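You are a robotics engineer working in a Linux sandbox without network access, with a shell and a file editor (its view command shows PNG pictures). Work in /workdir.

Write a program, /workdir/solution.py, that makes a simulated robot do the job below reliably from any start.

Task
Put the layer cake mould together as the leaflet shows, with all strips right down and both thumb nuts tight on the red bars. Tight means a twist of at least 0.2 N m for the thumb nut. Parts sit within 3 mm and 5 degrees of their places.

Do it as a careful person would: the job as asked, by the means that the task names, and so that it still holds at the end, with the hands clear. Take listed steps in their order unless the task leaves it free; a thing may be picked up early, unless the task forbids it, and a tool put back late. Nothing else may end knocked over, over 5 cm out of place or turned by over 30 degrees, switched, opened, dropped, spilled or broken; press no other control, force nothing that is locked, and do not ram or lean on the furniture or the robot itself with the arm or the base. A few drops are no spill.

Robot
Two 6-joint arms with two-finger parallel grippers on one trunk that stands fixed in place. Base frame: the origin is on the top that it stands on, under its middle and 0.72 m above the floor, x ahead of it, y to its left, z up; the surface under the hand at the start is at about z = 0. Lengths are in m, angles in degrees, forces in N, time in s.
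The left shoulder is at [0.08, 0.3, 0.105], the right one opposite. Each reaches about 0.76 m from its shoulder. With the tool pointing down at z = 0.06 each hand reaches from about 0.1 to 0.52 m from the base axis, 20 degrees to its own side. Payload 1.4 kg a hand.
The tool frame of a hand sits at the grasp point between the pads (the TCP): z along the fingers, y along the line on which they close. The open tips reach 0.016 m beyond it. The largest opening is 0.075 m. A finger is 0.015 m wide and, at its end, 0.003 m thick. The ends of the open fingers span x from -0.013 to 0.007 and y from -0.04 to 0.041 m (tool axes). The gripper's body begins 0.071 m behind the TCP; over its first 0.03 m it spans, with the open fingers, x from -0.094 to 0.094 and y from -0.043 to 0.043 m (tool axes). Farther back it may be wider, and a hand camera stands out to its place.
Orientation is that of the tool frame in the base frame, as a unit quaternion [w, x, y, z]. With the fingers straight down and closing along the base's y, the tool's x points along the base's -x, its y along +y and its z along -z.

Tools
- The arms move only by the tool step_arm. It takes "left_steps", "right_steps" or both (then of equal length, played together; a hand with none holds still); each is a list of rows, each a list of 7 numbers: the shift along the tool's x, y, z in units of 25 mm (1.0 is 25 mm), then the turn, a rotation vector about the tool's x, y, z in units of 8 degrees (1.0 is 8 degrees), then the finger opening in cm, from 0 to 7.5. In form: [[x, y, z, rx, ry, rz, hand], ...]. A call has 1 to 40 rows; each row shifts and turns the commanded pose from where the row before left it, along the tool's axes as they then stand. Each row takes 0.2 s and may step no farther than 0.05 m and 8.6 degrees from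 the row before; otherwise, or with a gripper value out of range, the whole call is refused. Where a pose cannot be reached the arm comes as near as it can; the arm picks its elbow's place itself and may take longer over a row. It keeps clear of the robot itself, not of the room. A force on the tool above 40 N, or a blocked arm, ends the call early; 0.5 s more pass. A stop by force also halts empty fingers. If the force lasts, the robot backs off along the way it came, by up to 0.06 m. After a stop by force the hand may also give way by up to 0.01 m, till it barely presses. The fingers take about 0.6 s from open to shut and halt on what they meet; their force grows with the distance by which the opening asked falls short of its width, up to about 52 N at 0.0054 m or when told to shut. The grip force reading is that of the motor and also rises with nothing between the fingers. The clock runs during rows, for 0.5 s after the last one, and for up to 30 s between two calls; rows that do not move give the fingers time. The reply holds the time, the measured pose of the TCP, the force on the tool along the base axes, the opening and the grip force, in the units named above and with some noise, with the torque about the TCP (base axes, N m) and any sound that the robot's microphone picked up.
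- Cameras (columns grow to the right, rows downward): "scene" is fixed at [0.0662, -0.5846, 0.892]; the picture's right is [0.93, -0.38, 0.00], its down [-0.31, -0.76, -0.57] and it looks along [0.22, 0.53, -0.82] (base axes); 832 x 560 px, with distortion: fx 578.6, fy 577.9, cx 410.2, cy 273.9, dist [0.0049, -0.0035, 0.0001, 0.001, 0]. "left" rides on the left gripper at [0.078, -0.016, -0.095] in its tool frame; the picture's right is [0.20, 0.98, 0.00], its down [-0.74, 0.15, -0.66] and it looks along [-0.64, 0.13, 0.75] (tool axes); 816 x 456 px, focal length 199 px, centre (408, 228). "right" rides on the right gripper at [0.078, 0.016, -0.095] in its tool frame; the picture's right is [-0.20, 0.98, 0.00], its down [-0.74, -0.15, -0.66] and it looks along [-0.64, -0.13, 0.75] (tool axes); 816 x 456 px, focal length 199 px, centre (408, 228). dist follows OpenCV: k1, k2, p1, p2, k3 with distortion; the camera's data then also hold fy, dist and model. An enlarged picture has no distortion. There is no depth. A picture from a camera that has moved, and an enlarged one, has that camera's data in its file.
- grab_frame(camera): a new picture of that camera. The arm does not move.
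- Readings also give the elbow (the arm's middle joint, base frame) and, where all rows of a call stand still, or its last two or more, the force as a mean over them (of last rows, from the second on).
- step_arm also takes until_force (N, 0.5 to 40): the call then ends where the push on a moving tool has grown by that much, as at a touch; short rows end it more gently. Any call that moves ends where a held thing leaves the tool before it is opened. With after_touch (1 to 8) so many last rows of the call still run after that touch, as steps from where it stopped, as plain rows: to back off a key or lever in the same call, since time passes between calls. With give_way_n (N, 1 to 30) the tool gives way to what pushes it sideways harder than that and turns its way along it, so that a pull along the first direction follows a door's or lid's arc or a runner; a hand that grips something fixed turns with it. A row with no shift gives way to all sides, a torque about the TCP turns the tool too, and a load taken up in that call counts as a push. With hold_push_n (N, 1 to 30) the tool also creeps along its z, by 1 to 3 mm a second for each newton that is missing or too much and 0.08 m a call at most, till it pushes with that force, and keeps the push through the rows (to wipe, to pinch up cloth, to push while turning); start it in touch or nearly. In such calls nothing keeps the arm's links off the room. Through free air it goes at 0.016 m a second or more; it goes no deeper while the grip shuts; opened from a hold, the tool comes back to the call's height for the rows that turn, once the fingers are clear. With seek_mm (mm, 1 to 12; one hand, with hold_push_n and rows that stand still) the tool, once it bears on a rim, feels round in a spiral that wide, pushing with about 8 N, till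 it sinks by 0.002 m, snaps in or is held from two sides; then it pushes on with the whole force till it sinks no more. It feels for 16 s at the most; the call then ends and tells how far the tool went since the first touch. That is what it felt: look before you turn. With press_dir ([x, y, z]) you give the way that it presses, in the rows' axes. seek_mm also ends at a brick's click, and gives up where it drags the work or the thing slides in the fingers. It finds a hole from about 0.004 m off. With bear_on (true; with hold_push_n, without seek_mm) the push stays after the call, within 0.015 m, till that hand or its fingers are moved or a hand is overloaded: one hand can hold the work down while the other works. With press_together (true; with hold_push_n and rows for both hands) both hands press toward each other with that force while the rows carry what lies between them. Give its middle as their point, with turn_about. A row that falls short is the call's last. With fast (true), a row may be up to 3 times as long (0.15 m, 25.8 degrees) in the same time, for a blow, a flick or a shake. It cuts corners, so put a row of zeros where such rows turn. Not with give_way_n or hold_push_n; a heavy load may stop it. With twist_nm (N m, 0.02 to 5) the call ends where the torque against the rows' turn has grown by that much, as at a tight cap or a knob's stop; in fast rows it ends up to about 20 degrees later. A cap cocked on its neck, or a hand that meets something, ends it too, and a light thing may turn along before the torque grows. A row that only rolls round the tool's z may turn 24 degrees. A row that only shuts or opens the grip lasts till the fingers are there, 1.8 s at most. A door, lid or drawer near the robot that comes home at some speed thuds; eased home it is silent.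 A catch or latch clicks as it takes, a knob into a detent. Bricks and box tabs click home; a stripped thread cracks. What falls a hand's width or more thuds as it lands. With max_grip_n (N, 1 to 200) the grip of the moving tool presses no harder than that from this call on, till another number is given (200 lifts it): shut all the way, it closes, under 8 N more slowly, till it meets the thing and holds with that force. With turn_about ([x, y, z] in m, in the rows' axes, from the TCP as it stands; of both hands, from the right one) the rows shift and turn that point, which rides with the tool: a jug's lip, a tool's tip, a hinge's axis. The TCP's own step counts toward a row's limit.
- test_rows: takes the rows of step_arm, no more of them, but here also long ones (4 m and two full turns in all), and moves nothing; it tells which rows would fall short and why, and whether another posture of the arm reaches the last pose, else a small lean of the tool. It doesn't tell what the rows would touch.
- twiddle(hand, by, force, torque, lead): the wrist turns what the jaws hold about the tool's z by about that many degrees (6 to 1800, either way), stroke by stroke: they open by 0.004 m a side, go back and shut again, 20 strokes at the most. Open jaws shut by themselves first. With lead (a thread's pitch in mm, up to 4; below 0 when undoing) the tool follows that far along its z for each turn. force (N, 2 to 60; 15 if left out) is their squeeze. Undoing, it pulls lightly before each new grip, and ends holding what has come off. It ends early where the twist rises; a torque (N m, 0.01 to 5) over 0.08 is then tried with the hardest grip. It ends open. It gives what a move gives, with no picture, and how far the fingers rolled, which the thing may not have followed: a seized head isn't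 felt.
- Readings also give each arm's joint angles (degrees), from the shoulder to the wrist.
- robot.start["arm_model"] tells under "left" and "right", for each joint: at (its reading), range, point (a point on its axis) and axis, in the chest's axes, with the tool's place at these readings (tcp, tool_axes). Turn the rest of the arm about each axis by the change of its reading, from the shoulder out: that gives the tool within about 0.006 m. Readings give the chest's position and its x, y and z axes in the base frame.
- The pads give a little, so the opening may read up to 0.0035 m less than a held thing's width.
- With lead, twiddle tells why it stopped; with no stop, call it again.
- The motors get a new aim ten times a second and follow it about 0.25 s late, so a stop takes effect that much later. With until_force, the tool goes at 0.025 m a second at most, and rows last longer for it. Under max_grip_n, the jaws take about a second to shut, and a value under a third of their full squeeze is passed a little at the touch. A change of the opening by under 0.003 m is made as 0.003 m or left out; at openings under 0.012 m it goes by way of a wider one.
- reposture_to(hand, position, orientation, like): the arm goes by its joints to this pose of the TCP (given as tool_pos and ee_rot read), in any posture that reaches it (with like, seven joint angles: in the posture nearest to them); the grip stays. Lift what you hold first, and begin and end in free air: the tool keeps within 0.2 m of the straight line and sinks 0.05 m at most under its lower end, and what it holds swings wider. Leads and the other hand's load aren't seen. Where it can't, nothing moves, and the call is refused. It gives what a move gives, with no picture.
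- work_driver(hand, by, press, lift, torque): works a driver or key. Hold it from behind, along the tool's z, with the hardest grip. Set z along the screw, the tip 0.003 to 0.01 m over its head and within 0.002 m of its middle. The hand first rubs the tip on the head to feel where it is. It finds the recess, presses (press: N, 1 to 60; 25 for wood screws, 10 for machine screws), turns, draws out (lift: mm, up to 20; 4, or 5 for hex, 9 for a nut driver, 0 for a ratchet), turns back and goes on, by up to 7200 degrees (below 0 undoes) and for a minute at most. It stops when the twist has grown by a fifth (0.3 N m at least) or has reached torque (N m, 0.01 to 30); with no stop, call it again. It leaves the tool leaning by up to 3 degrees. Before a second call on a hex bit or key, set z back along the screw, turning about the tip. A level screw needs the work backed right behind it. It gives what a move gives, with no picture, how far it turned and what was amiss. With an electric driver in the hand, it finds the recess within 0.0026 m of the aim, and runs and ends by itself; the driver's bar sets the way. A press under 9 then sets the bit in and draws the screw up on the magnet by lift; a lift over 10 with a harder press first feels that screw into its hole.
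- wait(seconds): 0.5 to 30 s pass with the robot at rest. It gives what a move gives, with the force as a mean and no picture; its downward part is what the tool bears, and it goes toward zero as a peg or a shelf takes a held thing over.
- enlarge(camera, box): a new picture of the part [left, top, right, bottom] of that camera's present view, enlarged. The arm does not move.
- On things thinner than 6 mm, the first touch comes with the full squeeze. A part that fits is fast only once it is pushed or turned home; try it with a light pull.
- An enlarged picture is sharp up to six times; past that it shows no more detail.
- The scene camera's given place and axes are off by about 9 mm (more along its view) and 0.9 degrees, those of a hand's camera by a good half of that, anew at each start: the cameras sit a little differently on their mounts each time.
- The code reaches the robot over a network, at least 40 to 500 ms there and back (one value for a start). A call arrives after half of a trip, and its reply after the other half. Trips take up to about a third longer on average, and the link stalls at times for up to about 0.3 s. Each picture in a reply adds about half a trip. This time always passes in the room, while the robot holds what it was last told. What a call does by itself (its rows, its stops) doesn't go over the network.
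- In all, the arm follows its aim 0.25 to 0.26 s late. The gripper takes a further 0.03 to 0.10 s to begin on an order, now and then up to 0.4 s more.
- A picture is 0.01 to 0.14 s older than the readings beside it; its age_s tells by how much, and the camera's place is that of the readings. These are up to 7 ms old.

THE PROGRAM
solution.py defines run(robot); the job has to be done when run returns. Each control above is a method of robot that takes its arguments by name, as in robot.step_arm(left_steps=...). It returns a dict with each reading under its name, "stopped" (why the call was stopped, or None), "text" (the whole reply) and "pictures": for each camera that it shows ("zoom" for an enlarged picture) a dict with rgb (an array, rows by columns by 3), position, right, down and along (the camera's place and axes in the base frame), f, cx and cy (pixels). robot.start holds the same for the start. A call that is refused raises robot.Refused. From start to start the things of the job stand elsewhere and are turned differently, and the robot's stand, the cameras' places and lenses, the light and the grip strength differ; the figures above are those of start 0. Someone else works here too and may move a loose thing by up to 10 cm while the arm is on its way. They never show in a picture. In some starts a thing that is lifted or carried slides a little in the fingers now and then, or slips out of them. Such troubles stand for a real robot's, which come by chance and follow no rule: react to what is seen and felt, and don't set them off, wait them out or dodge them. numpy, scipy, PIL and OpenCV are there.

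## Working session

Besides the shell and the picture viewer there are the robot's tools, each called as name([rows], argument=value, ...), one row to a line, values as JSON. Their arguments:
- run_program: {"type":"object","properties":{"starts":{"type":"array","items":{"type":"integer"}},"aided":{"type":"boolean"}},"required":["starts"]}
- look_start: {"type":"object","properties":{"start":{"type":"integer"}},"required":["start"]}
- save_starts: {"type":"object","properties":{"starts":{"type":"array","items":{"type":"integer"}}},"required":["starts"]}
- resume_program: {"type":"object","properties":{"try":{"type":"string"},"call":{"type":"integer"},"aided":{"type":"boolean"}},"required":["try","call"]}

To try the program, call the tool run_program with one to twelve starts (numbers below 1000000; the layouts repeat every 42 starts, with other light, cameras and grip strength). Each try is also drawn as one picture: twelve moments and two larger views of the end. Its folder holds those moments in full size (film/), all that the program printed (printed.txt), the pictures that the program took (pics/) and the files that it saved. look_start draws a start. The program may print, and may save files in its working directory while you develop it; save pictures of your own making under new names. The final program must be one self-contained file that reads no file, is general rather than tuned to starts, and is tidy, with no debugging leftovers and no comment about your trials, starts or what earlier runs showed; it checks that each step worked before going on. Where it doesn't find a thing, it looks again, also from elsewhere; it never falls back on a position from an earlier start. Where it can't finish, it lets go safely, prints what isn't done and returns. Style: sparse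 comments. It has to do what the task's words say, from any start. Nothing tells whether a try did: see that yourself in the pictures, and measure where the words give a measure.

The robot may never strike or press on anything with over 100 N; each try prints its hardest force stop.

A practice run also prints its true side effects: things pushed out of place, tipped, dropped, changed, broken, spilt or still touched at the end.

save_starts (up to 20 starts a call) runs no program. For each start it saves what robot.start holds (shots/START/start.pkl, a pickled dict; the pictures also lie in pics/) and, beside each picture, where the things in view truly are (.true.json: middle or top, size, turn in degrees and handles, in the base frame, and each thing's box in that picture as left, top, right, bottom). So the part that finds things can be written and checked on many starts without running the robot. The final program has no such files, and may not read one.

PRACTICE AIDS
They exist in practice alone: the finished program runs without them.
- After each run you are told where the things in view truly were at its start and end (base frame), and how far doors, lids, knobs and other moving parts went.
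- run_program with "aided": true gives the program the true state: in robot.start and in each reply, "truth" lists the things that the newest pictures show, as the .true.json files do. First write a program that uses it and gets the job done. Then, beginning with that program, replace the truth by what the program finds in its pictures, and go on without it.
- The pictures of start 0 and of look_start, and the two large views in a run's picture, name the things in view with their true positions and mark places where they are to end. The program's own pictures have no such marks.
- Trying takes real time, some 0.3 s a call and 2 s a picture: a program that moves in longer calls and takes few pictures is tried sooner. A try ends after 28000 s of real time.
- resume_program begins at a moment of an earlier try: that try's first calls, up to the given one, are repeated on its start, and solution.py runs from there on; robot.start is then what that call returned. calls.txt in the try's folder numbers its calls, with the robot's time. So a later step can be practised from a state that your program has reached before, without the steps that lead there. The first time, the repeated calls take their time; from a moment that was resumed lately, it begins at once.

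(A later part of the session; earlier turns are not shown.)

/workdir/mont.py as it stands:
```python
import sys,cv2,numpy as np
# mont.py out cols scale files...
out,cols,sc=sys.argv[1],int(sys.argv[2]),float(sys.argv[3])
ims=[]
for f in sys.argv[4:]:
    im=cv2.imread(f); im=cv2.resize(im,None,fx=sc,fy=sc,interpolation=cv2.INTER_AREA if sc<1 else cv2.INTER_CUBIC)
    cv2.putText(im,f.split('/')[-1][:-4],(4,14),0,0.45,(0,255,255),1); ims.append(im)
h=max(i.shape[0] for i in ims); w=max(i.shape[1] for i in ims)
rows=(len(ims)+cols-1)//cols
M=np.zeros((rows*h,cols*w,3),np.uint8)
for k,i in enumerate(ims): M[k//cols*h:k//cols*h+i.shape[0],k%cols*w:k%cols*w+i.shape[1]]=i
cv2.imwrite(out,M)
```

```bash
cd /workdir; cat dev/parts/a_geometry.py dev/parts/c_belief.py dev/parts/d_vision.py
```

```text
"""Puts the layer cake mould together: long strips, cross strips, clamp bars, thumb nuts.

One Kalman filter holds the errors of the arms, the cameras and the things. Each picture
updates it by fitting the edges of the things' shapes. Lengths are in mm and angles in
radians, except in calls to the robot.
"""
from contextlib import suppress
from copy import copy
from typing import NamedTuple

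import cv2
import numpy as np
from numpy.linalg import inv, norm, solve
from scipy.optimize import linear_sum_assignment
from scipy.spatial import KDTree
from scipy.spatial.transform import Rotation

DEG = np.pi / 180
TABLE, PALE, WOOD, BRASS, GREEN, RED, DARK, OTHER = range(8)


class Trouble(Exception):
    """A step did not work."""


# Geometry

def rotation(vector):
    vector = np.array(vector, float)
    matrices = Rotation.from_rotvec(vector.reshape(-1, 3)).as_matrix()
    return matrices.reshape(vector.shape + (3,))


def rotvec(matrix):
    vectors = Rotation.from_matrix(matrix.reshape(-1, 3, 3)).as_rotvec()
    return vectors.reshape(matrix.shape[:-1])


def pose(place=(0, 0, 0), axes=np.eye(3)):
    T = np.zeros(np.broadcast_shapes(np.shape(place)[:-1], axes.shape[:-2]) + (4, 4))
    T[..., :3, :3], T[..., :3, 3], T[..., 3, 3] = axes, place, 1
    return T


def upright(x=0, y=0, z=0, yaw=0):
    x, y, z, yaw = np.broadcast_arrays(x, y, z, yaw)
    return pose(np.stack([x, y, z], -1), rotation(yaw[..., None] * (0, 0, 1)))


def raised(poses, heights):
    return upright(z=np.reshape(heights, (-1,) + (1,) * (poses.ndim - 2))) @ poses


def twist(x):
    return pose(x[..., :3], rotation(x[..., 3:]))


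def untwist(T):
    return np.concatenate([T[..., :3, 3], rotvec(T[..., :3, :3])], -1)


def mapped(T, points):
    return points @ T[..., :3, :3].swapaxes(-1, -2) + T[..., None, :3, 3]


def adjoint(T):
    R = T[:3, :3]
    return np.block([[R, np.cross(T[:3, 3], R.T).T], [0 * R, R]])


def spread(*mm_and_degrees):
    return np.array(mm_and_degrees) * np.repeat([1, DEG], 3)


def grid(*axes):
    return np.stack(np.meshgrid(*axes, indexing="ij"), -1).reshape(-1, len(axes)).astype(float)


def circle(radius, z, count):
    angle = np.arange(count) * 2 * np.pi / count
    return np.c_[radius * np.cos(angle), radius * np.sin(angle), np.full(count, z)]


def border(x, y, z, count=12):
    along = np.linspace(-1, 1, count)
    return np.vstack([grid(x * along, (-y, y), z), grid((-x, x), y * along, z)])


# Belief

class Belief:
    """The joint covariance of the errors of all frames."""

    def __init__(self):
        self.frames, self.cov = [], np.zeros((0, 0))

    def save(self):
        return self.cov.copy(), [frame.value for frame in self.frames]

    def restore(self, saved):
        self.cov = saved[0].copy()
        for frame, value in zip(self.frames, saved[1]):
            frame.value = value

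    def shift(self, errors):
        for frame in self.frames:
            frame.nudge(errors[frame.span])

    def measure(self, H, errors, sigmas):
        """Takes in that H times the state's error was found to be errors."""
        gain = solve(H @ self.cov @ H.T + np.diag(np.square(sigmas)), H @ self.cov).T
        self.shift(gain @ errors)
        self.cov = self.cov - gain @ H @ self.cov
        self.cov = (self.cov + self.cov.T) / 2


class Frame:
    """An uncertain pose within a parent frame, or within the world."""

    def __init__(self, belief, value, sigmas, parent=None):
        self.belief, self.value, self.parent = belief, value, parent
        self.span = slice(len(belief.cov), len(belief.cov) + len(sigmas))
        belief.frames.append(self)
        belief.cov = np.pad(belief.cov, (0, len(sigmas)))
        self.loosen(sigmas)

    def world(self):
        return self.parent.world() @ self.value if self.parent else self.value

    def seen_from(self, other):
        return inv(other.world()) @ self.world()

    def freedoms(self):
        return adjoint(self.world())

    def jacobian(self):
        J = self.parent.jacobian() if self.parent else np.zeros((6, len(self.belief.cov)))
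        J[:, self.span] = self.freedoms()
        return J

    def jacobian_from(self, other):
        """How the state's errors move this frame against the other, in this frame's axes."""
        return adjoint(inv(self.world())) @ (self.jacobian() - (other.jacobian() if other else 0))

    def doubt_from(self, other):
        H = self.jacobian_from(other)
        return H @ self.belief.cov @ H.T

    def nudge(self, errors):
        if errors.any():
            self.value = self.value @ twist(errors)

    def loosen(self, sigmas):
        self.belief.cov[self.span, self.span] += np.diag(np.square(sigmas))

    def reset(self, value, sigmas, keep=0.0):
        self.value = value
        self.belief.cov[self.span] *= keep
        self.belief.cov[:, self.span] *= keep
        self.loosen(sigmas * np.sqrt(1 - keep ** 2))

    def attach(self, parent):
        change = np.eye(len(self.belief.cov))
        change[self.span] = self.jacobian_from(parent)
        self.belief.cov = change @ self.belief.cov @ change.T
        self.value, self.parent = self.seen_from(parent) if parent else self.world(), parent


class Body(Frame):
    """A thing; its value is None while its place is unknown."""

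    def __init__(self, belief, shape, value=None, sigmas=np.zeros(6), parent=None):
        super().__init__(belief, value, sigmas, parent)
        self.shape, self.last, self.handled = shape, upright(300), False

    def forget(self):
        self.last, self.parent, self.shape = self.world(), None, self.shape.proper
        self.reset(None, np.zeros(6))

    def known(self):
        return self.value is not None and (not isinstance(self.parent, Body) or self.parent.known())


# Vision

def camera_pose(picture):
    axes = np.array([picture["right"], picture["down"], picture["along"]]).T
    return pose(1000 * np.array(picture["position"]), rotation(rotvec(axes)))


def log_colours(rgb):
    logs = np.log(cv2.GaussianBlur(rgb.astype(np.float32), (0, 0), 0.7) + 6)
    return logs[..., 0] - logs[..., 1], logs[..., 2] - logs[..., 1], logs.mean(2)


def table_tone(rgb):
    """The colour of the blue table top, by which a camera's cast is taken out."""
    red, blue, light = log_colours(rgb)
    tone, least = np.array([-0.25, 0.13, np.log(110)]), 0.1
    for _ in range(3):
        table = (blue - red > least) & (blue > -0.05) & (light > np.log(45))
        if table.mean() > 0.02:
            tone = np.array([np.median(channel[table]) for channel in (red, blue, light)])
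            least = tone[1] - tone[0] - 0.1
    return tone


class Camera(Frame):
    def __init__(self, belief, name, picture, value, sigmas, parent=None):
        super().__init__(belief, value, sigmas, parent)
        self.name, self.nominal, self.tone = name, value, table_tone(picture["rgb"])
        self.f, self.size = picture["f"], np.array(picture["rgb"].shape[1::-1])

    def box_around(self, points):
        """The part of the picture to enlarge so that it shows these points of the world."""
        local = mapped(inv(self.world()), points)
        pixels = np.clip(local[:, :2] / np.maximum(local[:, 2:], 1) * self.f + self.size / 2, 0, self.size)
        half = np.clip(0.55 * (np.ptp(pixels, axis=0) / self.size).max(), 1 / 8, 1 / 2.5) * self.size
        middle = np.clip((pixels.min(0) + pixels.max(0)) / 2, half, self.size - half)
        return np.rint([*(middle - half), *(middle + half)]).astype(int).tolist()


class View:
    """A picture without distortion, with a colour label for each pixel."""

    def __init__(self, camera, picture):
        self.camera, self.f = camera, float(picture["f"])
        self.centre = np.array([picture["cx"], picture["cy"]]) - 0.5
        rgb = np.ascontiguousarray(picture["rgb"])
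        if "dist" in picture:
            lens, ideal = (np.c_[np.diag([self.f, fy, 0])[:, :2], [*self.centre, 1]]
                           for fy in (picture["fy"], self.f))
            rgb = cv2.undistort(rgb, lens, np.array(picture["dist"], float), None, ideal)
        self.image = rgb.astype(np.float32)
        self.size = np.array(rgb.shape[1::-1])
        self.hidden = np.zeros(rgb.shape[:2], np.uint8)
        red, blue, light = (channel - tone for channel, tone in zip(log_colours(rgb), camera.tone))
        red, blue = red - 0.27, blue + 0.14
        rules = {RED: (red > 0.55) & (blue > -1.2 * red),
                 GREEN: (red < -0.22) & (blue < -0.25),
                 BRASS: (red > 0) & (blue < -1.3),
                 WOOD: (red > 0.05) & (blue < -0.4),
                 DARK: (light < -1.5) | ((light < -0.62) & (blue - red < 0.2)
                                         & (abs(red) < 0.25) & (blue > -0.4)),
                 TABLE: (blue - red > 0.17) & (blue > -0.08),
                 PALE: (abs(red) < 0.2) & (blue > -0.35) & (blue < 0.15)}
        self.label = np.select(list(rules.values()), list(rules), OTHER).astype(np.uint8)

    def pixels(self, points):
        return points[..., :2] / np.maximum(points[..., 2:], 1e-3) * self.f + self.centre

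    def lookup(self, layer, pixels, outside):
        index = np.rint(np.clip(pixels, -1, self.size)).astype(int) + 1
        return np.pad(layer, 1, constant_values=outside)[index[..., 1], index[..., 0]]

    def hide(self, points):
        """Masks the convex hull of these points of the world."""
        local = mapped(inv(self.camera.world()), points)
        if local[:, 2].min() > 5:
            hull = cv2.convexHull(np.rint(self.pixels(local)).astype(np.int32))
            for layer, mark in ((self.hidden, 1), (self.label, OTHER)):
                cv2.fillConvexPoly(layer, hull, mark)
                cv2.polylines(layer, [hull], True, mark, 1 + round(self.f / 70))

    def without(self, bodies):
        """A copy in which these bodies are masked."""
        view = copy(self)
        view.hidden, view.label = self.hidden.copy(), self.label.copy()
        for body in bodies:
            view.hide(mapped(body.world(), body.shape.points))
        return view

    def likeness(self, shape, poses):
        """How well the colours fit the shape at each of these poses; 2 is perfect."""
        local = inv(self.camera.world()) @ poses
        return sum(worth[self.lookup(self.label, self.pixels(mapped(local, points)), OTHER)].mean(-1)
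                   for points, worth in shape.patches)

    def best_match(self, shape, start, cov, rng):
        """The likeliest twist of the pose start within cov, by the cross-entropy method."""
        mean, least, prior = np.zeros(6), 0.002 * cov, inv(cov + 1e-12 * np.eye(6))
        for _ in range(9):
            trials = rng.multivariate_normal(mean, cov, 500, method="eigh")
            scores = self.likeness(shape, start @ twist(trials))
            scores -= 0.004 * (trials @ prior * trials).sum(1)
            best = trials[np.argsort(-scores)[:40]]
            cov = (best - mean).T @ (best - mean) / len(best) + least
            mean = best.mean(0)
        return mean

    def candidates(self, shape, rng, level=0):
        """The best poses for a shape anywhere on this level, with their likeness."""
        rows, columns = np.nonzero(np.isin(self.label, shape.colours))
        eye = self.camera.world()
        rays = np.c_[(np.c_[columns, rows] - self.centre) / self.f, 1 + 0 * rows] @ eye[:3, :3].T
        x, y, _ = (eye[:3, 3] + rays * (level + shape.height - eye[2, 3]) / np.minimum(rays[:, 2:], -1e-6)).T
        near = (x > 50) & (x < 750) & (abs(y) < 650)
        cells = np.unique(np.rint(np.c_[x, y][near] / 5), axis=0) * 5
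        if not len(cells):
            return []
        x, y = cells[rng.integers(len(cells), size=min(6000, 30 * len(cells)))].T
        poses = upright(x, y, level, rng.uniform(-np.pi, np.pi, len(x)))
        scores, found = self.likeness(shape, poses), []
        while len(found) < 5 and scores.max() > 0.3:
            start = poses[scores.argmax()]
            scores[norm(poses[:, :3, 3] - start[:3, 3], axis=1) < 30] = 0
            cov = np.diag(spread(15, 15, 0, 0, 0, 15) ** 2)
            best = start @ twist(self.best_match(shape, start, cov, rng))
            found.append((self.likeness(shape, best), best))
        return sorted(found, key=lambda pair: -pair[0])


def occluded(eye, points, solids):
    hidden = np.zeros(len(points), bool)
    for shape, place in solids:
        local = mapped(inv(place), np.vstack([eye, points]))
        rays = (local[1:] - local[0])[:, None] + 1e-9
        faces = (shape.boxes + [[0.05], [-0.05]] - local[0]).swapaxes(0, 1)[:, None] / rays
        enter, leave = faces.min(0).max(2), faces.max(0).min(2)
        hidden |= ((enter < leave) & (enter < 1) & (leave > 0)).any(1)
    return hidden


class Outline:
    """The edge points of a body that a view should show, and the edges found near them."""

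    def __init__(self, view, body, solids):
        self.view, self.body = view, body
        T = body.seen_from(view.camera)
        points, tangents = body.shape.edges_from(inv(T)[:3, 3])
        local = mapped(T, points)
        pixels = view.pixels(local)
        shown = (view.lookup(view.hidden, pixels, 1) == 0) & (local[:, 2] > 20)
        shown &= ((pixels > 3) & (pixels < view.size - 4)).all(1)
        shown &= norm(np.cross(local, tangents @ T[:3, :3].T), axis=1) > 0.12 * norm(local, axis=1)
        shown[shown] = ~occluded(view.camera.world()[:3, 3], mapped(body.world(), points[shown]), solids)
        self.points, self.tangents = points[shown], tangents[shown]
        self.jacobian = body.jacobian_from(view.camera)

    def search(self, reach):
        view, T = self.view, self.body.seen_from(self.view.camera)
        self.pixels = view.pixels(mapped(T, self.points))
        along = view.pixels(mapped(T, self.points + 0.1 * self.tangents)) - self.pixels
        along = (along / norm(along, axis=1, keepdims=True))[:, None]
        self.normals = along[..., ::-1] * (-1, 1)
        steps = np.arange(-np.ceil(reach) - 2, np.ceil(reach) + 2.1, 0.5)
        line = self.pixels[:, None] + steps[:, None] * self.normals
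        profile = sum(cv2.remap(view.image, (line + side * along).astype(np.float32), None,
                                cv2.INTER_LINEAR, borderMode=cv2.BORDER_REPLICATE)
                      for side in (-1.2, 0, 1.2)) / 3
        slope = norm(profile[:, 3:] - profile[:, :-3], axis=2)
        light = norm(profile[:, 4:-1] + profile[:, 1:-4], axis=2) / 2
        before, peak, after = slope[:, :-2], slope[:, 1:-1], slope[:, 2:]
        bend = np.minimum(before - 2 * peak + after, -1e-6)
        self.offsets = steps[2:-3] + 0.25 + 0.25 * np.clip((before - after) / bend, -1, 1)
        self.strength = (peak > before) * (peak >= after) * np.clip((peak - 5) / (0.3 * light + 15), 0, 1)
        spots = self.pixels[:, None] + self.offsets[..., None] * self.normals
        sides = view.lookup(view.label, np.array([spots - 2 * self.normals, spots + 2 * self.normals]), OTHER)
        self.strength *= np.where(np.isin(sides, self.body.shape.colours).any(0), 1, 0.15)
        self.strength *= view.lookup(view.hidden, spots, 1) == 0

    def pull(self, sigma):
        """Information matrix and gradient for the body's pose; also weighs each point."""
        T = self.body.seen_from(self.view.camera)
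        local, normals = mapped(T, self.points), self.normals[:, 0]
        gaps = self.offsets - ((self.view.pixels(local) - self.pixels) * normals).sum(1)[:, None]
        shares = self.strength * np.exp(-0.5 * (gaps / sigma) ** 2)
        total = shares.sum(1) + 1e-9
        self.weights = total / (total + 0.12)
        slopes = np.c_[normals, -(normals * local[:, :2]).sum(1) / local[:, 2]]
        slopes = slopes * self.view.f / local[:, 2:] @ T[:3, :3]
        J = np.c_[slopes, np.cross(self.points, slopes)]
        weighted = J.T * self.weights / (3 * sigma ** 2)
        information, gradient = weighted @ J, weighted @ ((shares * gaps).sum(1) / total)
        damping = np.eye(6) + information * spread(0.12, 0.12, 0.12, 0.05, 0.05, 0.03) ** 2
        return solve(damping, information), solve(damping, gradient)


class Fit:
    """How well edges were met, and how unlikely the change was that it took (chi squared)."""

    def __init__(self, outlines, surprise):
        self.outlines, self.surprise = outlines, surprise

    def support(self, body, parts=()):
        """The share of the edges that were met, lengthwise or crosswise, whichever is less."""
        views = {}
        for outline in self.outlines:
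            if outline.body in (body, *parts):
                runs = outline.tangents @ outline.body.seen_from(body)[:3, :3].T
                views.setdefault(outline.view, []).append(np.c_[outline.weights, abs(runs[:, :2]) < 0.8])
        tables = [np.vstack(rows) for rows in views.values()]
        shares = [min(rows[across > 0, 0].mean() for across in rows.T[1:] if across.sum() >= 7) for rows in tables]
        return np.average(shares, weights=list(map(len, tables))) if tables else 0.0


def fit_edges(views, bodies, solids, blur):
    """Updates the belief so that the bodies' edges meet the views'; blur is the doubt in pixels."""
    belief, finest = bodies[0].belief, 0.7
    prior, errors = belief.save(), np.zeros(len(belief.cov))
    sigmas = np.geomspace(blur, finest, max(2, int(np.log(blur / finest) / 0.4) + 2))
    for level, sigma in enumerate(sigmas):
        if level in (0, len(sigmas) - 2):
            places = [(body.shape, body.world()) for body in solids]
            outlines = [Outline(view, body, places) for view in views for body in bodies]
            outlines = [outline for outline in outlines if len(outline.points) >= 15]
        for outline in outlines:
            outline.search(2.5 * sigma)
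        for _ in range(4):
            information, gradient = np.zeros_like(belief.cov), np.zeros_like(errors)
            for outline in outlines:
                own_information, own_gradient = outline.pull(sigma)
                information += outline.jacobian.T @ own_information @ outline.jacobian
                gradient += outline.jacobian.T @ own_gradient
            cov = solve(np.eye(len(errors)) + prior[0] @ information, prior[0])
            errors += 1.3 * (cov @ (gradient + information @ errors) - errors)
            belief.restore(prior)
            belief.shift(errors)
    belief.cov = (cov + cov.T) / 2
    return Fit(outlines, abs(errors @ gradient))
```

```bash
cd /workdir; for s in 34; do echo == $s; awk -F'[][ ]+' '$2>=85 && $2<=140 || $2>=231 && $2<=285' runs/038_start$s/log.txt | grep -vE "  swing|  confirm" | cut -c1-190; done
```

```text
== 34
[  85  123.7]   grip left 0 gap 0.0 39.4
[  85  123.7] PRINT Once more: injected slip
[  85  123.7] SNAPSHOT recover
[  87  126.2]   grip left 15.0 gap 15.0 0.1
[  88  127.3] SNAPSHOT install
[  90  129.7]   follow left miss [ 0.01 -0.51  0.08 -0.   -0.21 -0.3 ] [-0.54  0.36  1.17 -0.22  0.43 -0.3 ] F [-2.9 -1.1 -4.3] gap 15.0
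[  93  133.7]   follow left miss [-0.13 -0.5   0.1   0.   -0.08 -0.3 ] [-0.28 -0.93  1.63 -0.3   0.25 -0.19] F [-0.7  1.9 -4.6] gap 15.0
[  94  133.7] located LONG long strip holder [212.26 315.83  44.61] tilt 1 truth ([0.219, 0.32, 0.043], 0)
[  95  133.7] located NOT long strip
[  97  143.5]   follow left miss [ 0.11  0.15 -0.06  0.37  0.09  0.31] [ 0.05  1.43 -0.43 -0.41 -0.22  0.2 ] F [-1.8 -2.6 -1.9] gap 15.0
[  98  143.5] located LONG long strip holder [212.87 316.6   43.63] tilt 1 truth ([0.219, 0.32, 0.043], 0)
[  99  143.5] located NOT long strip
[ 101  151.4]   follow left miss [ 0.    0.44 -0.31 -0.03  0.1  -0.3 ] [ 1.56 -0.45 -0.15  0.1  -0.11 -0.3 ] F [0.8 2.  2.7] gap 15.0
[ 103  154.9]   follow right miss [-0.11 -0.03  0.09 -0.29  0.21 -0.  ] [ 0.36  1.62 -0.28 -0.33  0.15 -0.09] F [-0.4 -0.4 -0.7] gap 75.0
[ 104  154.9] located LONG long strip holder [213.08 316.66  43.24] tilt 0 truth ([0.219, 0.32, 0.043], 0)
[ 105  154.9] located NOT long strip
[ 107  162.7]   follow right miss [ 0.11  0.1   0.    0.01 -0.    0.  ] [ 0.52  0.24 -0.49  0.1   0.05  0.11] F [-0.4  1.   0.8] gap 75.0
[ 108  162.7] located FLAT_LONG None [297.39 108.49   6.65] tilt 88 truth ([0.311, -0.026, 0.031], 0)
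[ 109  162.7] located NOT long strip
[ 111  171.8]   follow right miss [ 0.31 -0.32 -0.13  0.1   0.09 -0.1 ] [ 0.04 -0.57  1.47 -0.    0.35  0.39] F [-0.4  0.3 -0.3] gap 75.0
[ 113  174.7]   follow left miss [-0.35  0.39  0.19 -0.09 -0.24 -0.19] [-0.24 -0.58 -2.3  -0.19 -0.46  0.12] F [ 3.1  1.5 -0.5] gap 15.0
[ 114  174.7] located LONG long strip holder [210.77 313.48  47.28] tilt 1 truth ([0.219, 0.32, 0.043], 0)
[ 115  174.7] located LONG long strip holder [210.76 313.46  47.26] tilt 1 truth ([0.219, 0.32, 0.043], 0)
[ 117  183.0]   follow left miss [-0.12 -0.29  0.1   0.1  -0.19 -0.1 ] [-0.43 -0.72  1.58 -0.15 -0.02 -0.  ] F [-2.1  1.7 -4.5] gap 15.0
[ 118  183.0] plan LONG 0.45 left lean 0 [-15.5   0.   44. ] to base plate [  0.  -22.5   9. ]
[ 120  186.9]   follow left miss [ 0.01  0.14 -0.33 -0.07 -0.01 -0.13] [ 0.45 -1.63  1.06  0.24  0.07 -0.13] F [-0.5  0.   1.8] gap 15.0
[ 122  189.4]   follow left miss [-0.2  -0.46  0.17 -0.13 -0.17  0.  ] [-0.06  0.22  0.15  0.38  0.27  0.2 ] F [-0.1 -0.5  1.8] gap 20.0
[ 123  189.4]   settle left [-0.13  0.4  -0.44  0.66  0.1   0.37]
[ 124  191.6]   follow left miss [-0.    0.37 -0.08  0.02 -0.03  0.09] [ 0.1  -0.03 -0.46 -0.3  -0.04  0.1 ] F [ 2.8 -2.2  1.2] gap 20.0
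[ 125  192.9]   grip left 0 gap 4.2 53.0
[ 126  194.6]   follow left miss [-0.22  0.12  0.01  0.14  0.01 -0.42] [-0.78  0.33 -0.27 -0.25 -0.06 -0.19] F [-0.3  1.2 -2.4] gap 4.2
[ 127  196.6]   follow left miss [-0.1   0.24  0.28  0.47  0.18 -0.48] [-1.62  2.24 -1.49 -0.87 -0.5  -0.43] F [ 1.3 -0.3 -0.4] gap 4.2
[ 129  199.4]   follow left miss [ 0.02 -0.27  0.38 -0.18  0.06 -0.05] [-0.54 -0.52  0.15 -0.    0.09 -0.07] F [ 1.4 -0.3  0.1] gap 4.2
[ 131  202.9]   follow right miss [-0.   -0.23 -0.01 -0.08  0.1   0.1 ] [ 0.56  0.42  0.99 -0.18  0.28 -0.11] F [0.  0.5 1.6] gap 75.0
[ 134  202.9]   track long strip moved [ 0.71 -0.35  0.9  -0.3   0.35  0.13] 0.53/130 0.75/304
[ 135  207.8]   follow left miss [-0.13  0.16 -0.67  0.31 -0.19  0.06] [ 1.49  0.95  1.81 -0.27  0.02  0.19] F [-2.2  2.8 -0.5] gap 4.2
[ 137  212.9]   settle left [-0.25  0.64  0.03  0.07  0.07  0.02]
[ 139  212.9]   TRACK-WIDE long strip moved [-0.07 -0.03  0.53 -0.04  0.06 -0.01] 0.52/129 0.67/308
[ 140  219.1]   follow left miss [ 0.06 -0.16  0.65 -0.57 -0.04 -0.09] [-0.79 -0.07 -1.75 -0.08  0.03 -0.15] F [ 1.6 -1.6  5. ] gap 4.2
[ 140  219.1] lowered long strip off [-0.5   0.27 -0.12 -0.09 -0.05  0.16] F [ 1.6 -1.6  5. ] gap 4.2
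[ 231  344.0]   grip right 0 gap 0.0 41.1
[ 231  344.0] PRINT Once more: injected slip
[ 231  344.0] SNAPSHOT recover
[ 234  347.5]   grip right 15.0 gap 15.0 0.0
[ 234  347.5] SNAPSHOT install
[ 236  350.3]   follow right miss [-0.02  0.07 -0.08 -0.04  0.02 -0.01] [ 0.55  0.12  0.08 -0.02  0.06 -0.02] F [ 0.  -0.2  0.4] gap 15.0
[ 239  354.3]   follow right miss [-0.11  0.33  0.31 -0.02 -0.09 -0.1 ] [-0.12  1.05 -3.2  -0.6  -0.17  0.03] F [ 1.9 -1.  -0.4] gap 15.0
[ 240  354.3] located FLAT_CROSS None [ 219.29 -174.44   23.13] tilt 93 truth ([0.225, -0.172, 0.024], 90)
[ 241  354.3] located FLAT_CROSS None [ 219.32 -174.47   22.82] tilt 91 truth ([0.225, -0.172, 0.024], 90)
[ 243  363.2]   follow right miss [ 0.13  0.54 -0.15 -0.1   0.09  0.1 ] [ 0.03  1.29 -2.57  0.28  0.08 -0.  ] F [-0.6  1.7 -1.6] gap 15.0
[ 244  363.2] plan FLAT_CROSS 0.52 right lean 15 [-2.88  0.   20.69] to
[ 246  367.4]   follow right miss [-0.01 -0.29 -0.37  0.17  0.12 -0.01] [ 0.11  0.92  2.4  -0.33  0.36 -0.07] F [ 1.1 -1.2  0.1] gap 15.0
[ 248  370.4] PRINT Once more: the right arm was held up
[ 248  370.4] SNAPSHOT recover
[ 250  372.6] SNAPSHOT install
[ 250  372.6] plan FLAT_CROSS 1.55 right lean 25 [ 5.04 -0.   19.99] to
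[ 251  374.3]   follow right miss [-0.06  0.34  0.28  0.   -0.02  0.2 ] [-0.74 -0.71 -2.11  0.32 -0.53 -0.17] F [ 1.2 -0.4 -2.2] gap 55.8
[ 253  377.2]   follow right miss [ 0.17 -0.11 -0.06 -0.03 -0.07 -0.12] [-0.89  0.33  0.41  0.08 -0.12  0.36] F [-0.9  0.5  0.1] gap 55.8
[ 255  380.6] PRINT Once more: the right arm was held up
[ 255  380.6] SNAPSHOT recover
[ 257  382.8] SNAPSHOT install
[ 257  382.8] plan FLAT_CROSS 1.95 right lean 15 [-47.88   0.    20.69] to
[ 258  384.5]   follow right miss [-0.13  0.81 -0.18 -0.17 -0.19  0.09] [-0.14 -1.71 -0.83 -0.38 -0.06 -0.41] F [ 0.   0.2 -2. ] gap 55.8
[ 260  387.5]   follow right miss [-0.1  -0.12  0.07 -0.08 -0.06 -0.02] [-0.19  0.21  0.05  0.02  0.13 -0.1 ] F [-0.3 -0.4 -1.7] gap 55.8
[ 262  390.6] PRINT Once more: the right arm was held up
[ 262  390.6] SNAPSHOT recover
[ 264  392.9] SNAPSHOT install
[ 264  392.9] plan FLAT_CROSS 2.11 right lean 15 [47.88 -0.   20.69] to
[ 265  394.6]   follow right miss [ 0.06 -0.14 -0.31  0.68 -0.07 -0.11] [-1.45 -0.69  2.15  0.15 -0.17  0.2 ] F [-0.2 -1.3 -3.1] gap 55.8
[ 267  397.4]   follow right miss [ 0.24 -0.69 -0.07 -0.09  0.11  0.1 ] [-0.78 -0.03  1.61  0.76 -0.02  0.34] F [-2.   0.1 -4.1] gap 55.8
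[ 269  400.6] PRINT Once more: the right arm was held up
[ 269  400.6] SNAPSHOT recover
[ 271  402.8] SNAPSHOT install
[ 271  402.8] plan FLAT_CROSS 2.15 right lean 10 [43.23  0.   20.89] to
[ 272  404.6]   follow right miss [ 0.24 -0.07 -0.12 -0.04 -0.07  0.28] [-1.   -0.29  0.58  0.14 -0.11  0.01] F [-2.8  0.7 -3.9] gap 55.8
[ 274  407.4]   follow right miss [ 0.03 -0.32  0.01  0.05  0.18  0.05] [-0.64  0.2   0.92 -0.3   0.11 -0.06] F [-1.4 -2.8 -1.7] gap 55.8
[ 276  410.6]   follow right miss [ 0.22 -0.21 -0.2  -0.3   0.13 -0.17] [ 2.16  1.51  1.24 -0.54  0.51  0.29] F [-0.8  0.7  1. ] gap 55.8
[ 278  413.6]   settle right [ 0.61  0.58  0.2   0.01  0.18 -0.14]
[ 279  415.4]   follow right miss [ 0.11  0.36  0.6  -1.01  0.22  0.23] [ 0.7   0.16 -3.58 -0.23 -0.08 -0.13] F [0.4 2.5 6.4] gap 55.8
[ 280  421.4]   grip right 0 gap 43.4 53.1
[ 281  423.1]   grip right 56 gap 56.3 0.0
[ 281  423.1] PRINT Once more: the fingers missed the cross strip
[ 281  423.1] SNAPSHOT recover
[ 283  425.4] SNAPSHOT install
[ 283  425.4] plan FLAT_CROSS 2.71 right lean 10 [-1.77  0.   20.89] to
[ 284  427.3]   follow right miss [-0.12  0.59  0.02  0.04 -0.15 -0.1 ] [ 0.18 -0.16 -1.65  0.51 -0.44  0.06] F [ 2.   0.8 -0.3] gap 56.3
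```

```bash
cd /workdir/runs/038_start34; ls o02[4-9]* o009* o010* | tr '\n' ' '; sed -n 244,250p calls.txt | cut -c1-200; python /workdir/mont.py /tmp/m.jpg 2 0.7 o0241_located.jpg o0094_located.jpg $(ls o0095* o0099* o0108* 2>/dev/null| head -2)
```

```text
o0091_baseplate.jpg o0091_longstrip.jpg o0091_thumbnut.jpg o0094_baseplate.jpg o0094_clampbar.jpg o0094_located.jpg o0094_longstrip.jpg o0094_thumbnut.jpg o0098_baseplate.jpg o0098_clampbar.jpg o0098_located.jpg o0098_longstrip.jpg o0098_thumbnut.jpg o0104_located.jpg o0104_longstrip.jpg o0104_thumbnut.jpg o0108_baseplate.jpg o0108_crossstri.jpg o0108_located.jpg o0108_longstrip.jpg o0240_clampbar.jpg o0240_crossstri.jpg o0240_located.jpg o0240_thumbnut.jpg o0241_located.jpg o0244_baseplate.jpg o0244_clampbar.jpg o0244_crossstri.jpg o0244_longstrip.jpg o0244_thumbnut.jpg o0247_crossstri.jpg o0254_crossstri.jpg o0261_crossstri.jpg o0268_crossstri.jpg o0275_crossstri.jpg o0277_crossstri.jpg o0287_crossstri.jpg o0289_crossstri.jpg 244 363.4 s grab_frame
245 366.3 s reposture_to
246 367.4 s step_arm
247 367.6 s grab_frame
248 370.4 s step_arm
249 371.5 s step_arm
250 372.6 s step_arm
```

View /tmp/m.jpg

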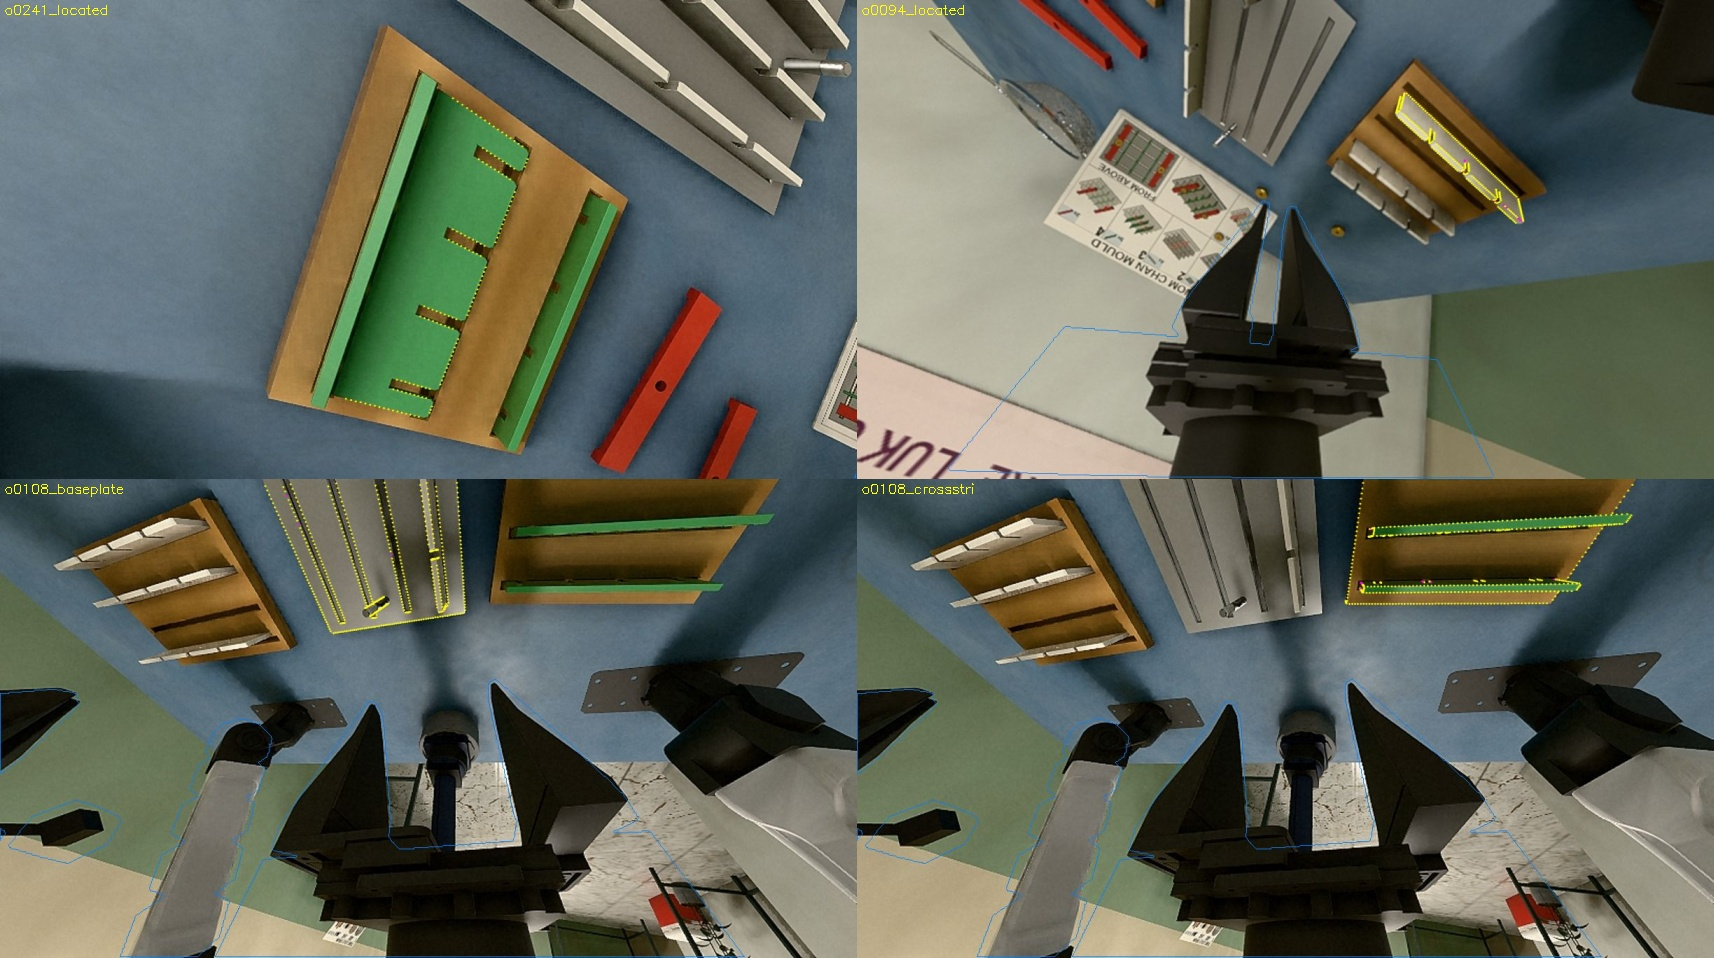

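```bash
cd /workdir; lg(){ awk -F'[][ ]+' -v a=$2 -v b=$3 '$2>=a && $2<=b' runs/038_start$1/log.txt | grep -vE "  swing|  confirm|SNAPSHOT" | cut -c1-170; }; echo == 37; lg 37 84 136; echo == 38;  lg 38 89 160
```

```text
== 37
[  84  110.2]   grip left 0 gap 0.0 40.7
[  84  110.2] PRINT Once more: injected slip
[  86  112.5]   grip left 15.0 gap 15.1 0.0
[  89  115.9]   follow left miss [-0.05 -0.01  0.05  0.05 -0.14 -0.19] [-0.46  0.11 -0.13 -0.13 -0.1  -0.14] F [-0.4 -0.9 -2.2] gap 15.1
[  92  119.4]   follow left miss [-0.1  -0.33  0.1   0.23 -0.1  -0.2 ] [ 0.19  1.4   1.22  0.02  0.04 -0.11] F [-0.7  0.4 -2.9] gap 15.1
[  93  119.4] located FLAT_LONG None [181.87 303.93  23.57] tilt 90 truth ([0.178, 0.31, 0.024], 90)
[  94  119.4] located FLAT_LONG None [181.64 304.38  23.44] tilt 90 truth ([0.178, 0.31, 0.024], 90)
[  96  128.7]   follow left miss [-0.07 -0.39 -0.09 -0.1  -0.33 -0.19] [ 0.06  0.85  1.73 -0.63  0.2  -0.11] F [-1.1  0.8 -0.8] gap 15.1
[  97  128.7] plan FLAT_LONG 0.78 left lean 15 [30.88 -0.   20.69] to
[  99  132.4]   follow left miss [ 0.07  0.07 -0.32  0.06  0.06  0.02] [ 0.88 -0.77  1.11  0.16  0.13 -0.01] F [ 2.1 -1.7  1.3] gap 15.1
[ 101  135.1]   follow left miss [ 0.09  0.   -0.22 -0.15  0.21  0.34] [ 1.2  -1.09  0.8   0.39  0.18  0.3 ] F [-0.5 -1.6  2. ] gap 60.5
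[ 102  135.1]   settle left [ 0.68 -0.87  1.    0.69  0.29  0.44]
[ 103  136.8]   follow left miss [-0.5   0.19  0.65 -1.26 -0.33 -0.46] [ 1.27 -0.77 -3.95 -0.2   0.53  0.08] F [ 0.2 -0.9  6.9] gap 60.2
[ 105  139.4]   grip left 0 gap 43.1 54.7
[ 106  141.2]   follow left miss [ 0.1  -0.2   0.48  0.17  0.07  0.19] [-2.28  1.81 -1.11 -0.14 -0.41  0.02] F [ 0.8  0.4 -2.9] gap 43.1
[ 107  141.2]   TRACK-WIDE long strip moved [ 0.15 -0.03 -0.59  1.22 -0.64  0.94] 0.69/189
[ 107  141.2] plan meeting [ 68.16  -9.49 141.72 -46.19 155.48  42.87] [-16.63 -21.99   2.5 ]
[ 108  149.6]   follow left miss [0.86 0.59 0.05 0.19 0.79 0.51] [-0.34  0.89 -2.14 -0.49 -0.77 -0.1 ] F [0.9 0.5 0. ] gap 43.1
[ 110  152.4]   follow left miss [ 0.02 -0.27 -0.07 -0.13 -0.17  0.38] [ 1.59  2.3   0.27 -0.26  0.01  0.81] F [ 0.4 -2.1 -1.1] gap 43.1
[ 112  154.8]   follow right miss [-0.09 -0.28  0.1   0.27 -0.04 -0.05] [-0.35  1.28  1.12 -0.01 -0.01 -0.07] F [-1.3  0.6 -2.4] gap 30.2
[ 112  154.8]   settle right [-0.36  1.27  1.12 -0.01 -0.01 -0.07]
[ 113  154.8]   track long strip moved [0.75 4.74 1.21 0.06 0.1  0.47] 0.84/269
[ 114  157.9]   settle right [-0.22  0.26  0.1   0.03 -0.    0.28]
[ 115  157.9]   track long strip moved [ 0.04 -0.11  0.18  0.02 -0.06 -0.02] 0.80/268
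[ 115  157.9]   settle right [-0.25  0.4   0.2   0.   -0.02  0.34]
[ 116  160.3]   follow right miss [ 0.15 -0.02 -0.17 -0.29  0.25  0.17] [-1.01 -1.21  0.01  0.31  0.1   0.25] F [ 0.1 -1.4  2. ] gap 30.2
[ 117  161.6]   grip right 0 gap 4.2 54.8
[ 118  162.7]   grip left 70 gap 70.0 0.1
[ 119  164.9]   follow left miss [ 0.13  0.67 -0.06 -1.61  0.17 -1.46] [-0.97  0.78  0.08 -0.1   0.19 -0.48] F [ 2.4 -3.3  2. ] gap 70.0
[ 119  164.9] plan LONG 0.25 right lean 5 [-19.28   0.03  41.66] to base plate [ 0.  22.5  9. ]
[ 119  164.9] PRINT Once more: the left arm has no free way
[ 121  167.6] plan LONG 0.25 right lean 5 [-19.28   0.03  41.66] to base plate [ 0.  22.5  9. ]
[ 121  167.6] PRINT Once more: the left arm has no free way
[ 123  170.2] plan LONG 0.25 right lean 5 [-19.28   0.03  41.66] to base plate [ 0.  22.5  9. ]
[ 123  170.2] PRINT Once more: the left arm has no free way
[ 125  172.8] plan LONG 0.25 right lean 5 [-19.28   0.03  41.66] to base plate [ 0.  22.5  9. ]
[ 125  172.8] PRINT Once more: the left arm has no free way
[ 127  175.4] plan LONG 0.25 right lean 5 [-19.28   0.03  41.66] to base plate [ 0.  22.5  9. ]
[ 127  175.4] PRINT Once more: the left arm has no free way
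[ 129  178.0] plan LONG 0.25 right lean 5 [-19.28   0.03  41.66] to base plate [ 0.  22.5  9. ]
[ 129  178.0] PRINT Giving up: the left arm has no free way
[ 130  188.0] TEXT step_arm stopped in row 40 (right hand): the force on the tool changed by as much as was asked; the commanded pose now lies on the row's line, as far a
[ 130  188.0]   follow right miss [-0.1   7.13  3.93 -3.2   4.04 -0.12] [ 49.46  26.82 -35.06  -4.27   5.56  -5.25] F [0.1 0.4 0. ] gap 4.2
[ 131  189.2]   grip right 20 gap 20.2 0.1
[ 132  190.9]   follow right miss [-0.03  0.15 -0.24 -0.55 -0.56 -0.07] [-2.21 -2.16  0.51  0.29 -0.66  0.49] F [-0.2  0.  -3.5] gap 20.2
[ 134  193.3]   follow right miss [-0.05 -0.37 -0.09  0.16 -0.15 -0.11] [-0.52 -0.2   1.43  0.16  0.29  0.06] F [-1.2  2.3 -3.7] gap 20.2
[ 136  196.3]   follow left miss [ 0.03  0.2  -0.09  0.31  0.07  0.11] [-0.86 -0.04 -0.06  0.06 -0.41  0.07] F [-0.8 -1.7 -2.1] gap 70.0
[ 136  196.3] PRINT Not done: 3 of the 4 long strips.
[ 136  196.3] PRINT Not done: 3 of the 3 cross strips.
[ 136  196.3] PRINT Not done: 2 of the 2 clamp bars.
[ 136  196.3] PRINT Not done: 2 of the 2 thumb nuts.
== 38
[  89  164.3]   grip left 0 gap 0.0 44.4
[  89  164.3] PRINT Once more: injected slip
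[  91  167.1]   grip left 15.0 gap 15.0 0.0
[  94  171.1]   follow left miss [-0.09 -0.34  0.11  0.07  0.2   0.2 ] [-0.81 -0.73  0.69  0.22  0.17  0.29] F [-2.1  0.8 -0.8] gap 15.0
[  97  175.6]   follow left miss [ 0.03 -0.4   0.08  0.08  0.07  0.01] [-0.53 -0.66  1.44 -0.14  0.21 -0.02] F [-2.2 -1.2 -3.2] gap 15.0
[  98  175.6] located NOT long strip
[ 100  182.1]   follow left miss [ 0.02 -0.47  0.03 -0.1  -0.21 -0.2 ] [ 0.72 -0.05  1.85  0.45  0.37 -0.22] F [-0.2 -1.6 -3.6] gap 15.0
[ 101  182.1] located LONG long strip holder [216.4  346.31  42.93] tilt 0 truth ([0.214, 0.345, 0.043], 0)
[ 102  182.1] located NOT long strip
[ 104  191.0]   follow left miss [ 0.2  -0.1  -0.28  0.11  0.3  -0.  ] [ 0.72 -0.2   1.4   0.23  0.27 -0.19] F [-0.4  0.4  1.9] gap 15.0
[ 106  194.8]   follow right miss [-0.09 -0.26  0.7  -0.02  0.2  -0.  ] [-3.07 -0.86 -0.31  0.09 -0.49 -0.06] F [0.2 3.5 3. ] gap 75.0
[ 107  194.8] located LONG long strip holder [210.53 341.83  44.04] tilt 15 truth ([0.214, 0.345, 0.043], 0)
[ 108  194.8] located NOT long strip
[ 110  202.0]   follow right miss [-0.1   0.23 -0.19 -0.01 -0.19 -0.3 ] [ 0.58 -0.56 -0.18  0.09 -0.15  0.2 ] F [1.2 2.4 3.1] gap 75.0
[ 111  202.0] located LONG long strip holder [216.08 346.15  43.59] tilt 1 truth ([0.214, 0.345, 0.043], 0)
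[ 112  202.0] located NOT long strip
[ 114  211.5]   follow right miss [-0.09 -0.47 -0.07 -0.02 -0.11  0.  ] [ 0.24  0.02  1.66  0.11  0.55 -0.11] F [-1.2  0.7 -3.1] gap 75.0
[ 116  215.0]   follow left miss [-0.14  0.32  0.19 -0.03 -0.27 -0.11] [-0.52  0.03 -2.02 -0.05 -0.52  0.02] F [ 2.2 -0.9  0.3] gap 15.0
[ 117  215.0] located LONG long strip holder [215.58 346.81  43.49] tilt 1 truth ([0.214, 0.345, 0.043], 0)
[ 118  215.0] located LONG long strip holder [215.75 352.37  32.46] tilt 3 truth ([0.214, 0.345, 0.043], 0)
[ 120  224.2]   follow left miss [-0.27  0.38 -0.09 -0.08 -0.42  0.01] [ 0.69 -0.4  -1.48 -0.35  0.04  0.24] F [-0.5  0.3 -4.2] gap 15.0
[ 121  224.2] plan LONG 0.59 left lean 5 [14.37 -0.   43.91] to base plate [  0.  -22.5   9. ]
[ 123  228.4]   follow left miss [-0.19 -0.25 -0.08 -0.21 -0.05 -0.09] [ 1.14  0.62  0.85 -0.45  0.27  0.15] F [ 0.9  1.2 -1.3] gap 15.0
[ 125  231.4]   follow left miss [ 0.27 -0.19 -0.1   0.    0.07  0.19] [-0.14  0.83  0.88 -0.2   0.23 -0.06] F [ 0.3 -1.3  2.1] gap 20.0
[ 126  231.4]   settle left [ 0.67  0.25  0.89 -0.94  0.24  0.11]
[ 127  234.7]   follow left miss [ 0.05 -0.52  0.24 -0.18 -0.09 -0.01] [-0.34  0.17  0.42 -0.42  0.21 -0.03] F [ 1.3 -1.5  1.5] gap 20.0
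[ 128  236.2]   grip left 0 gap 4.2 58.9
[ 129  238.0]   follow left miss [ 0.19  0.45 -0.15  0.09  0.01  0.11] [-0.45  0.43 -0.52  0.31 -0.22 -0.11] F [ 1.1  0.5 -1.8] gap 4.2
[ 130  240.1]   follow left miss [ 0.11  0.43 -0.15 -0.01 -0.13  0.04] [-0.08  1.08 -0.48  0.11 -0.28 -0.09] F [ 0.6 -1.7 -3.7] gap 4.2
[ 132  243.2]   follow left miss [-0.08 -0.16  0.1  -0.1   0.08 -0.14] [ 0.75 -0.43  0.58 -0.09  0.16 -0.06] F [ 0.1 -0.9 -0.2] gap 4.2
[ 134  246.6]   follow right miss [-0.02  0.09  0.38 -0.22  0.01  0.2 ] [-0.51 -0.53 -2.16  0.15 -0.2  -0.2 ] F [1.4 0.  0.6] gap 75.0
[ 137  246.6]   TRACK-WIDE long strip moved [-5.46  0.26  7.1   0.11 -0.16  0.12] 0.35/129 0.62/313
[ 137  246.6] PRINT Once more: the long strip has slid in the fingers
[ 139  254.5] plan LONG 0.20 left lean 5 [20.3  -0.22 36.04] to base plate [  0.  -22.5   9. ]
[ 141  257.4]   follow right miss [-0.11 -0.41 -0.22  0.1  -0.19 -0.5 ] [0.42 0.22 2.14 0.19 0.53 0.38] F [-0.8 -1.4  1.3] gap 75.0
[ 143  260.1]   follow left miss [ 0.12 -0.1   0.47 -0.06  0.08  0.24] [-1.48 -0.86 -1.24  0.29 -0.11  0.11] F [-3.5  1.2 -4.5] gap 4.2
[ 145  263.9]   follow right miss [ 0.01 -0.35  0.   -0.04  0.29  0.1 ] [-0.12  0.96  1.73 -0.47  0.09 -0.1 ] F [ 0.9 -0.5 -0.5] gap 75.0
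[ 148  263.9]   track long strip moved [ 1.07  0.09 -0.01  0.09 -0.   -0.05] 0.61/126 0.72/267
[ 149  269.9]   follow left miss [-0.11 -0.2  -0.01 -0.03 -0.19 -0.04] [ 0.5   0.18  1.47 -0.3  -0.04  0.09] F [1.  0.8 2.2] gap 4.2
[ 151  275.3]   settle left [ 0.17  0.2  -1.7   0.15  0.13  0.15]
[ 153  275.3]   TRACK-WIDE long strip moved [ 0.15  0.05 -0.52  0.06  0.18  0.05] 0.70/125 0.60/253
[ 154  281.4]   follow left miss [-0.02 -0.01  0.36 -0.46 -0.05 -0.02] [ 0.03  0.17 -1.52 -0.12  0.01  0.01] F [ 2.2 -1.7  1.3] gap 4.2
[ 154  281.4] lowered long strip off [ 0.36  0.46 -0.35  0.12  0.02 -0.  ] F [ 2.2 -1.7  1.3] gap 4.2
[ 155  283.7]   follow left miss [ 0.01  0.56  0.63 -0.91  0.24  0.07] [ 0.11 -0.17 -6.79  0.36  0.05  0.04] F [ 5.5 -3.   6.6] gap 4.2
[ 155  283.7] lowered long strip off [-0.5  -0.28 -1.52 -0.36  0.06 -0.07] F [ 5.5 -3.   6.6] gap 4.2
[ 157  283.7]   track long strip moved [-0.16  0.07 -0.39 -0.1   0.31  0.08] 0.70/90 0.62/181
[ 157  283.7] seen long strip off [-0.68  0.04 -1.3  -0.41  0.33  0.14] F [ 5.5 -3.   6.6] gap 4.2 truth [0.36, 0.035, 0.031] -157.0 0 [0.009, 0.053]
[ 159  288.2]   grip left 20 gap 20.2 0.1
[ 160  290.3]   follow left miss [ 0.13 -0.02  0.36 -0.4   0.08 -0.02] [-0.66  0.37 -1.42 -0.02  0.1  -0.14] F [-0.7  0.6 -2.6] gap 20.2
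```

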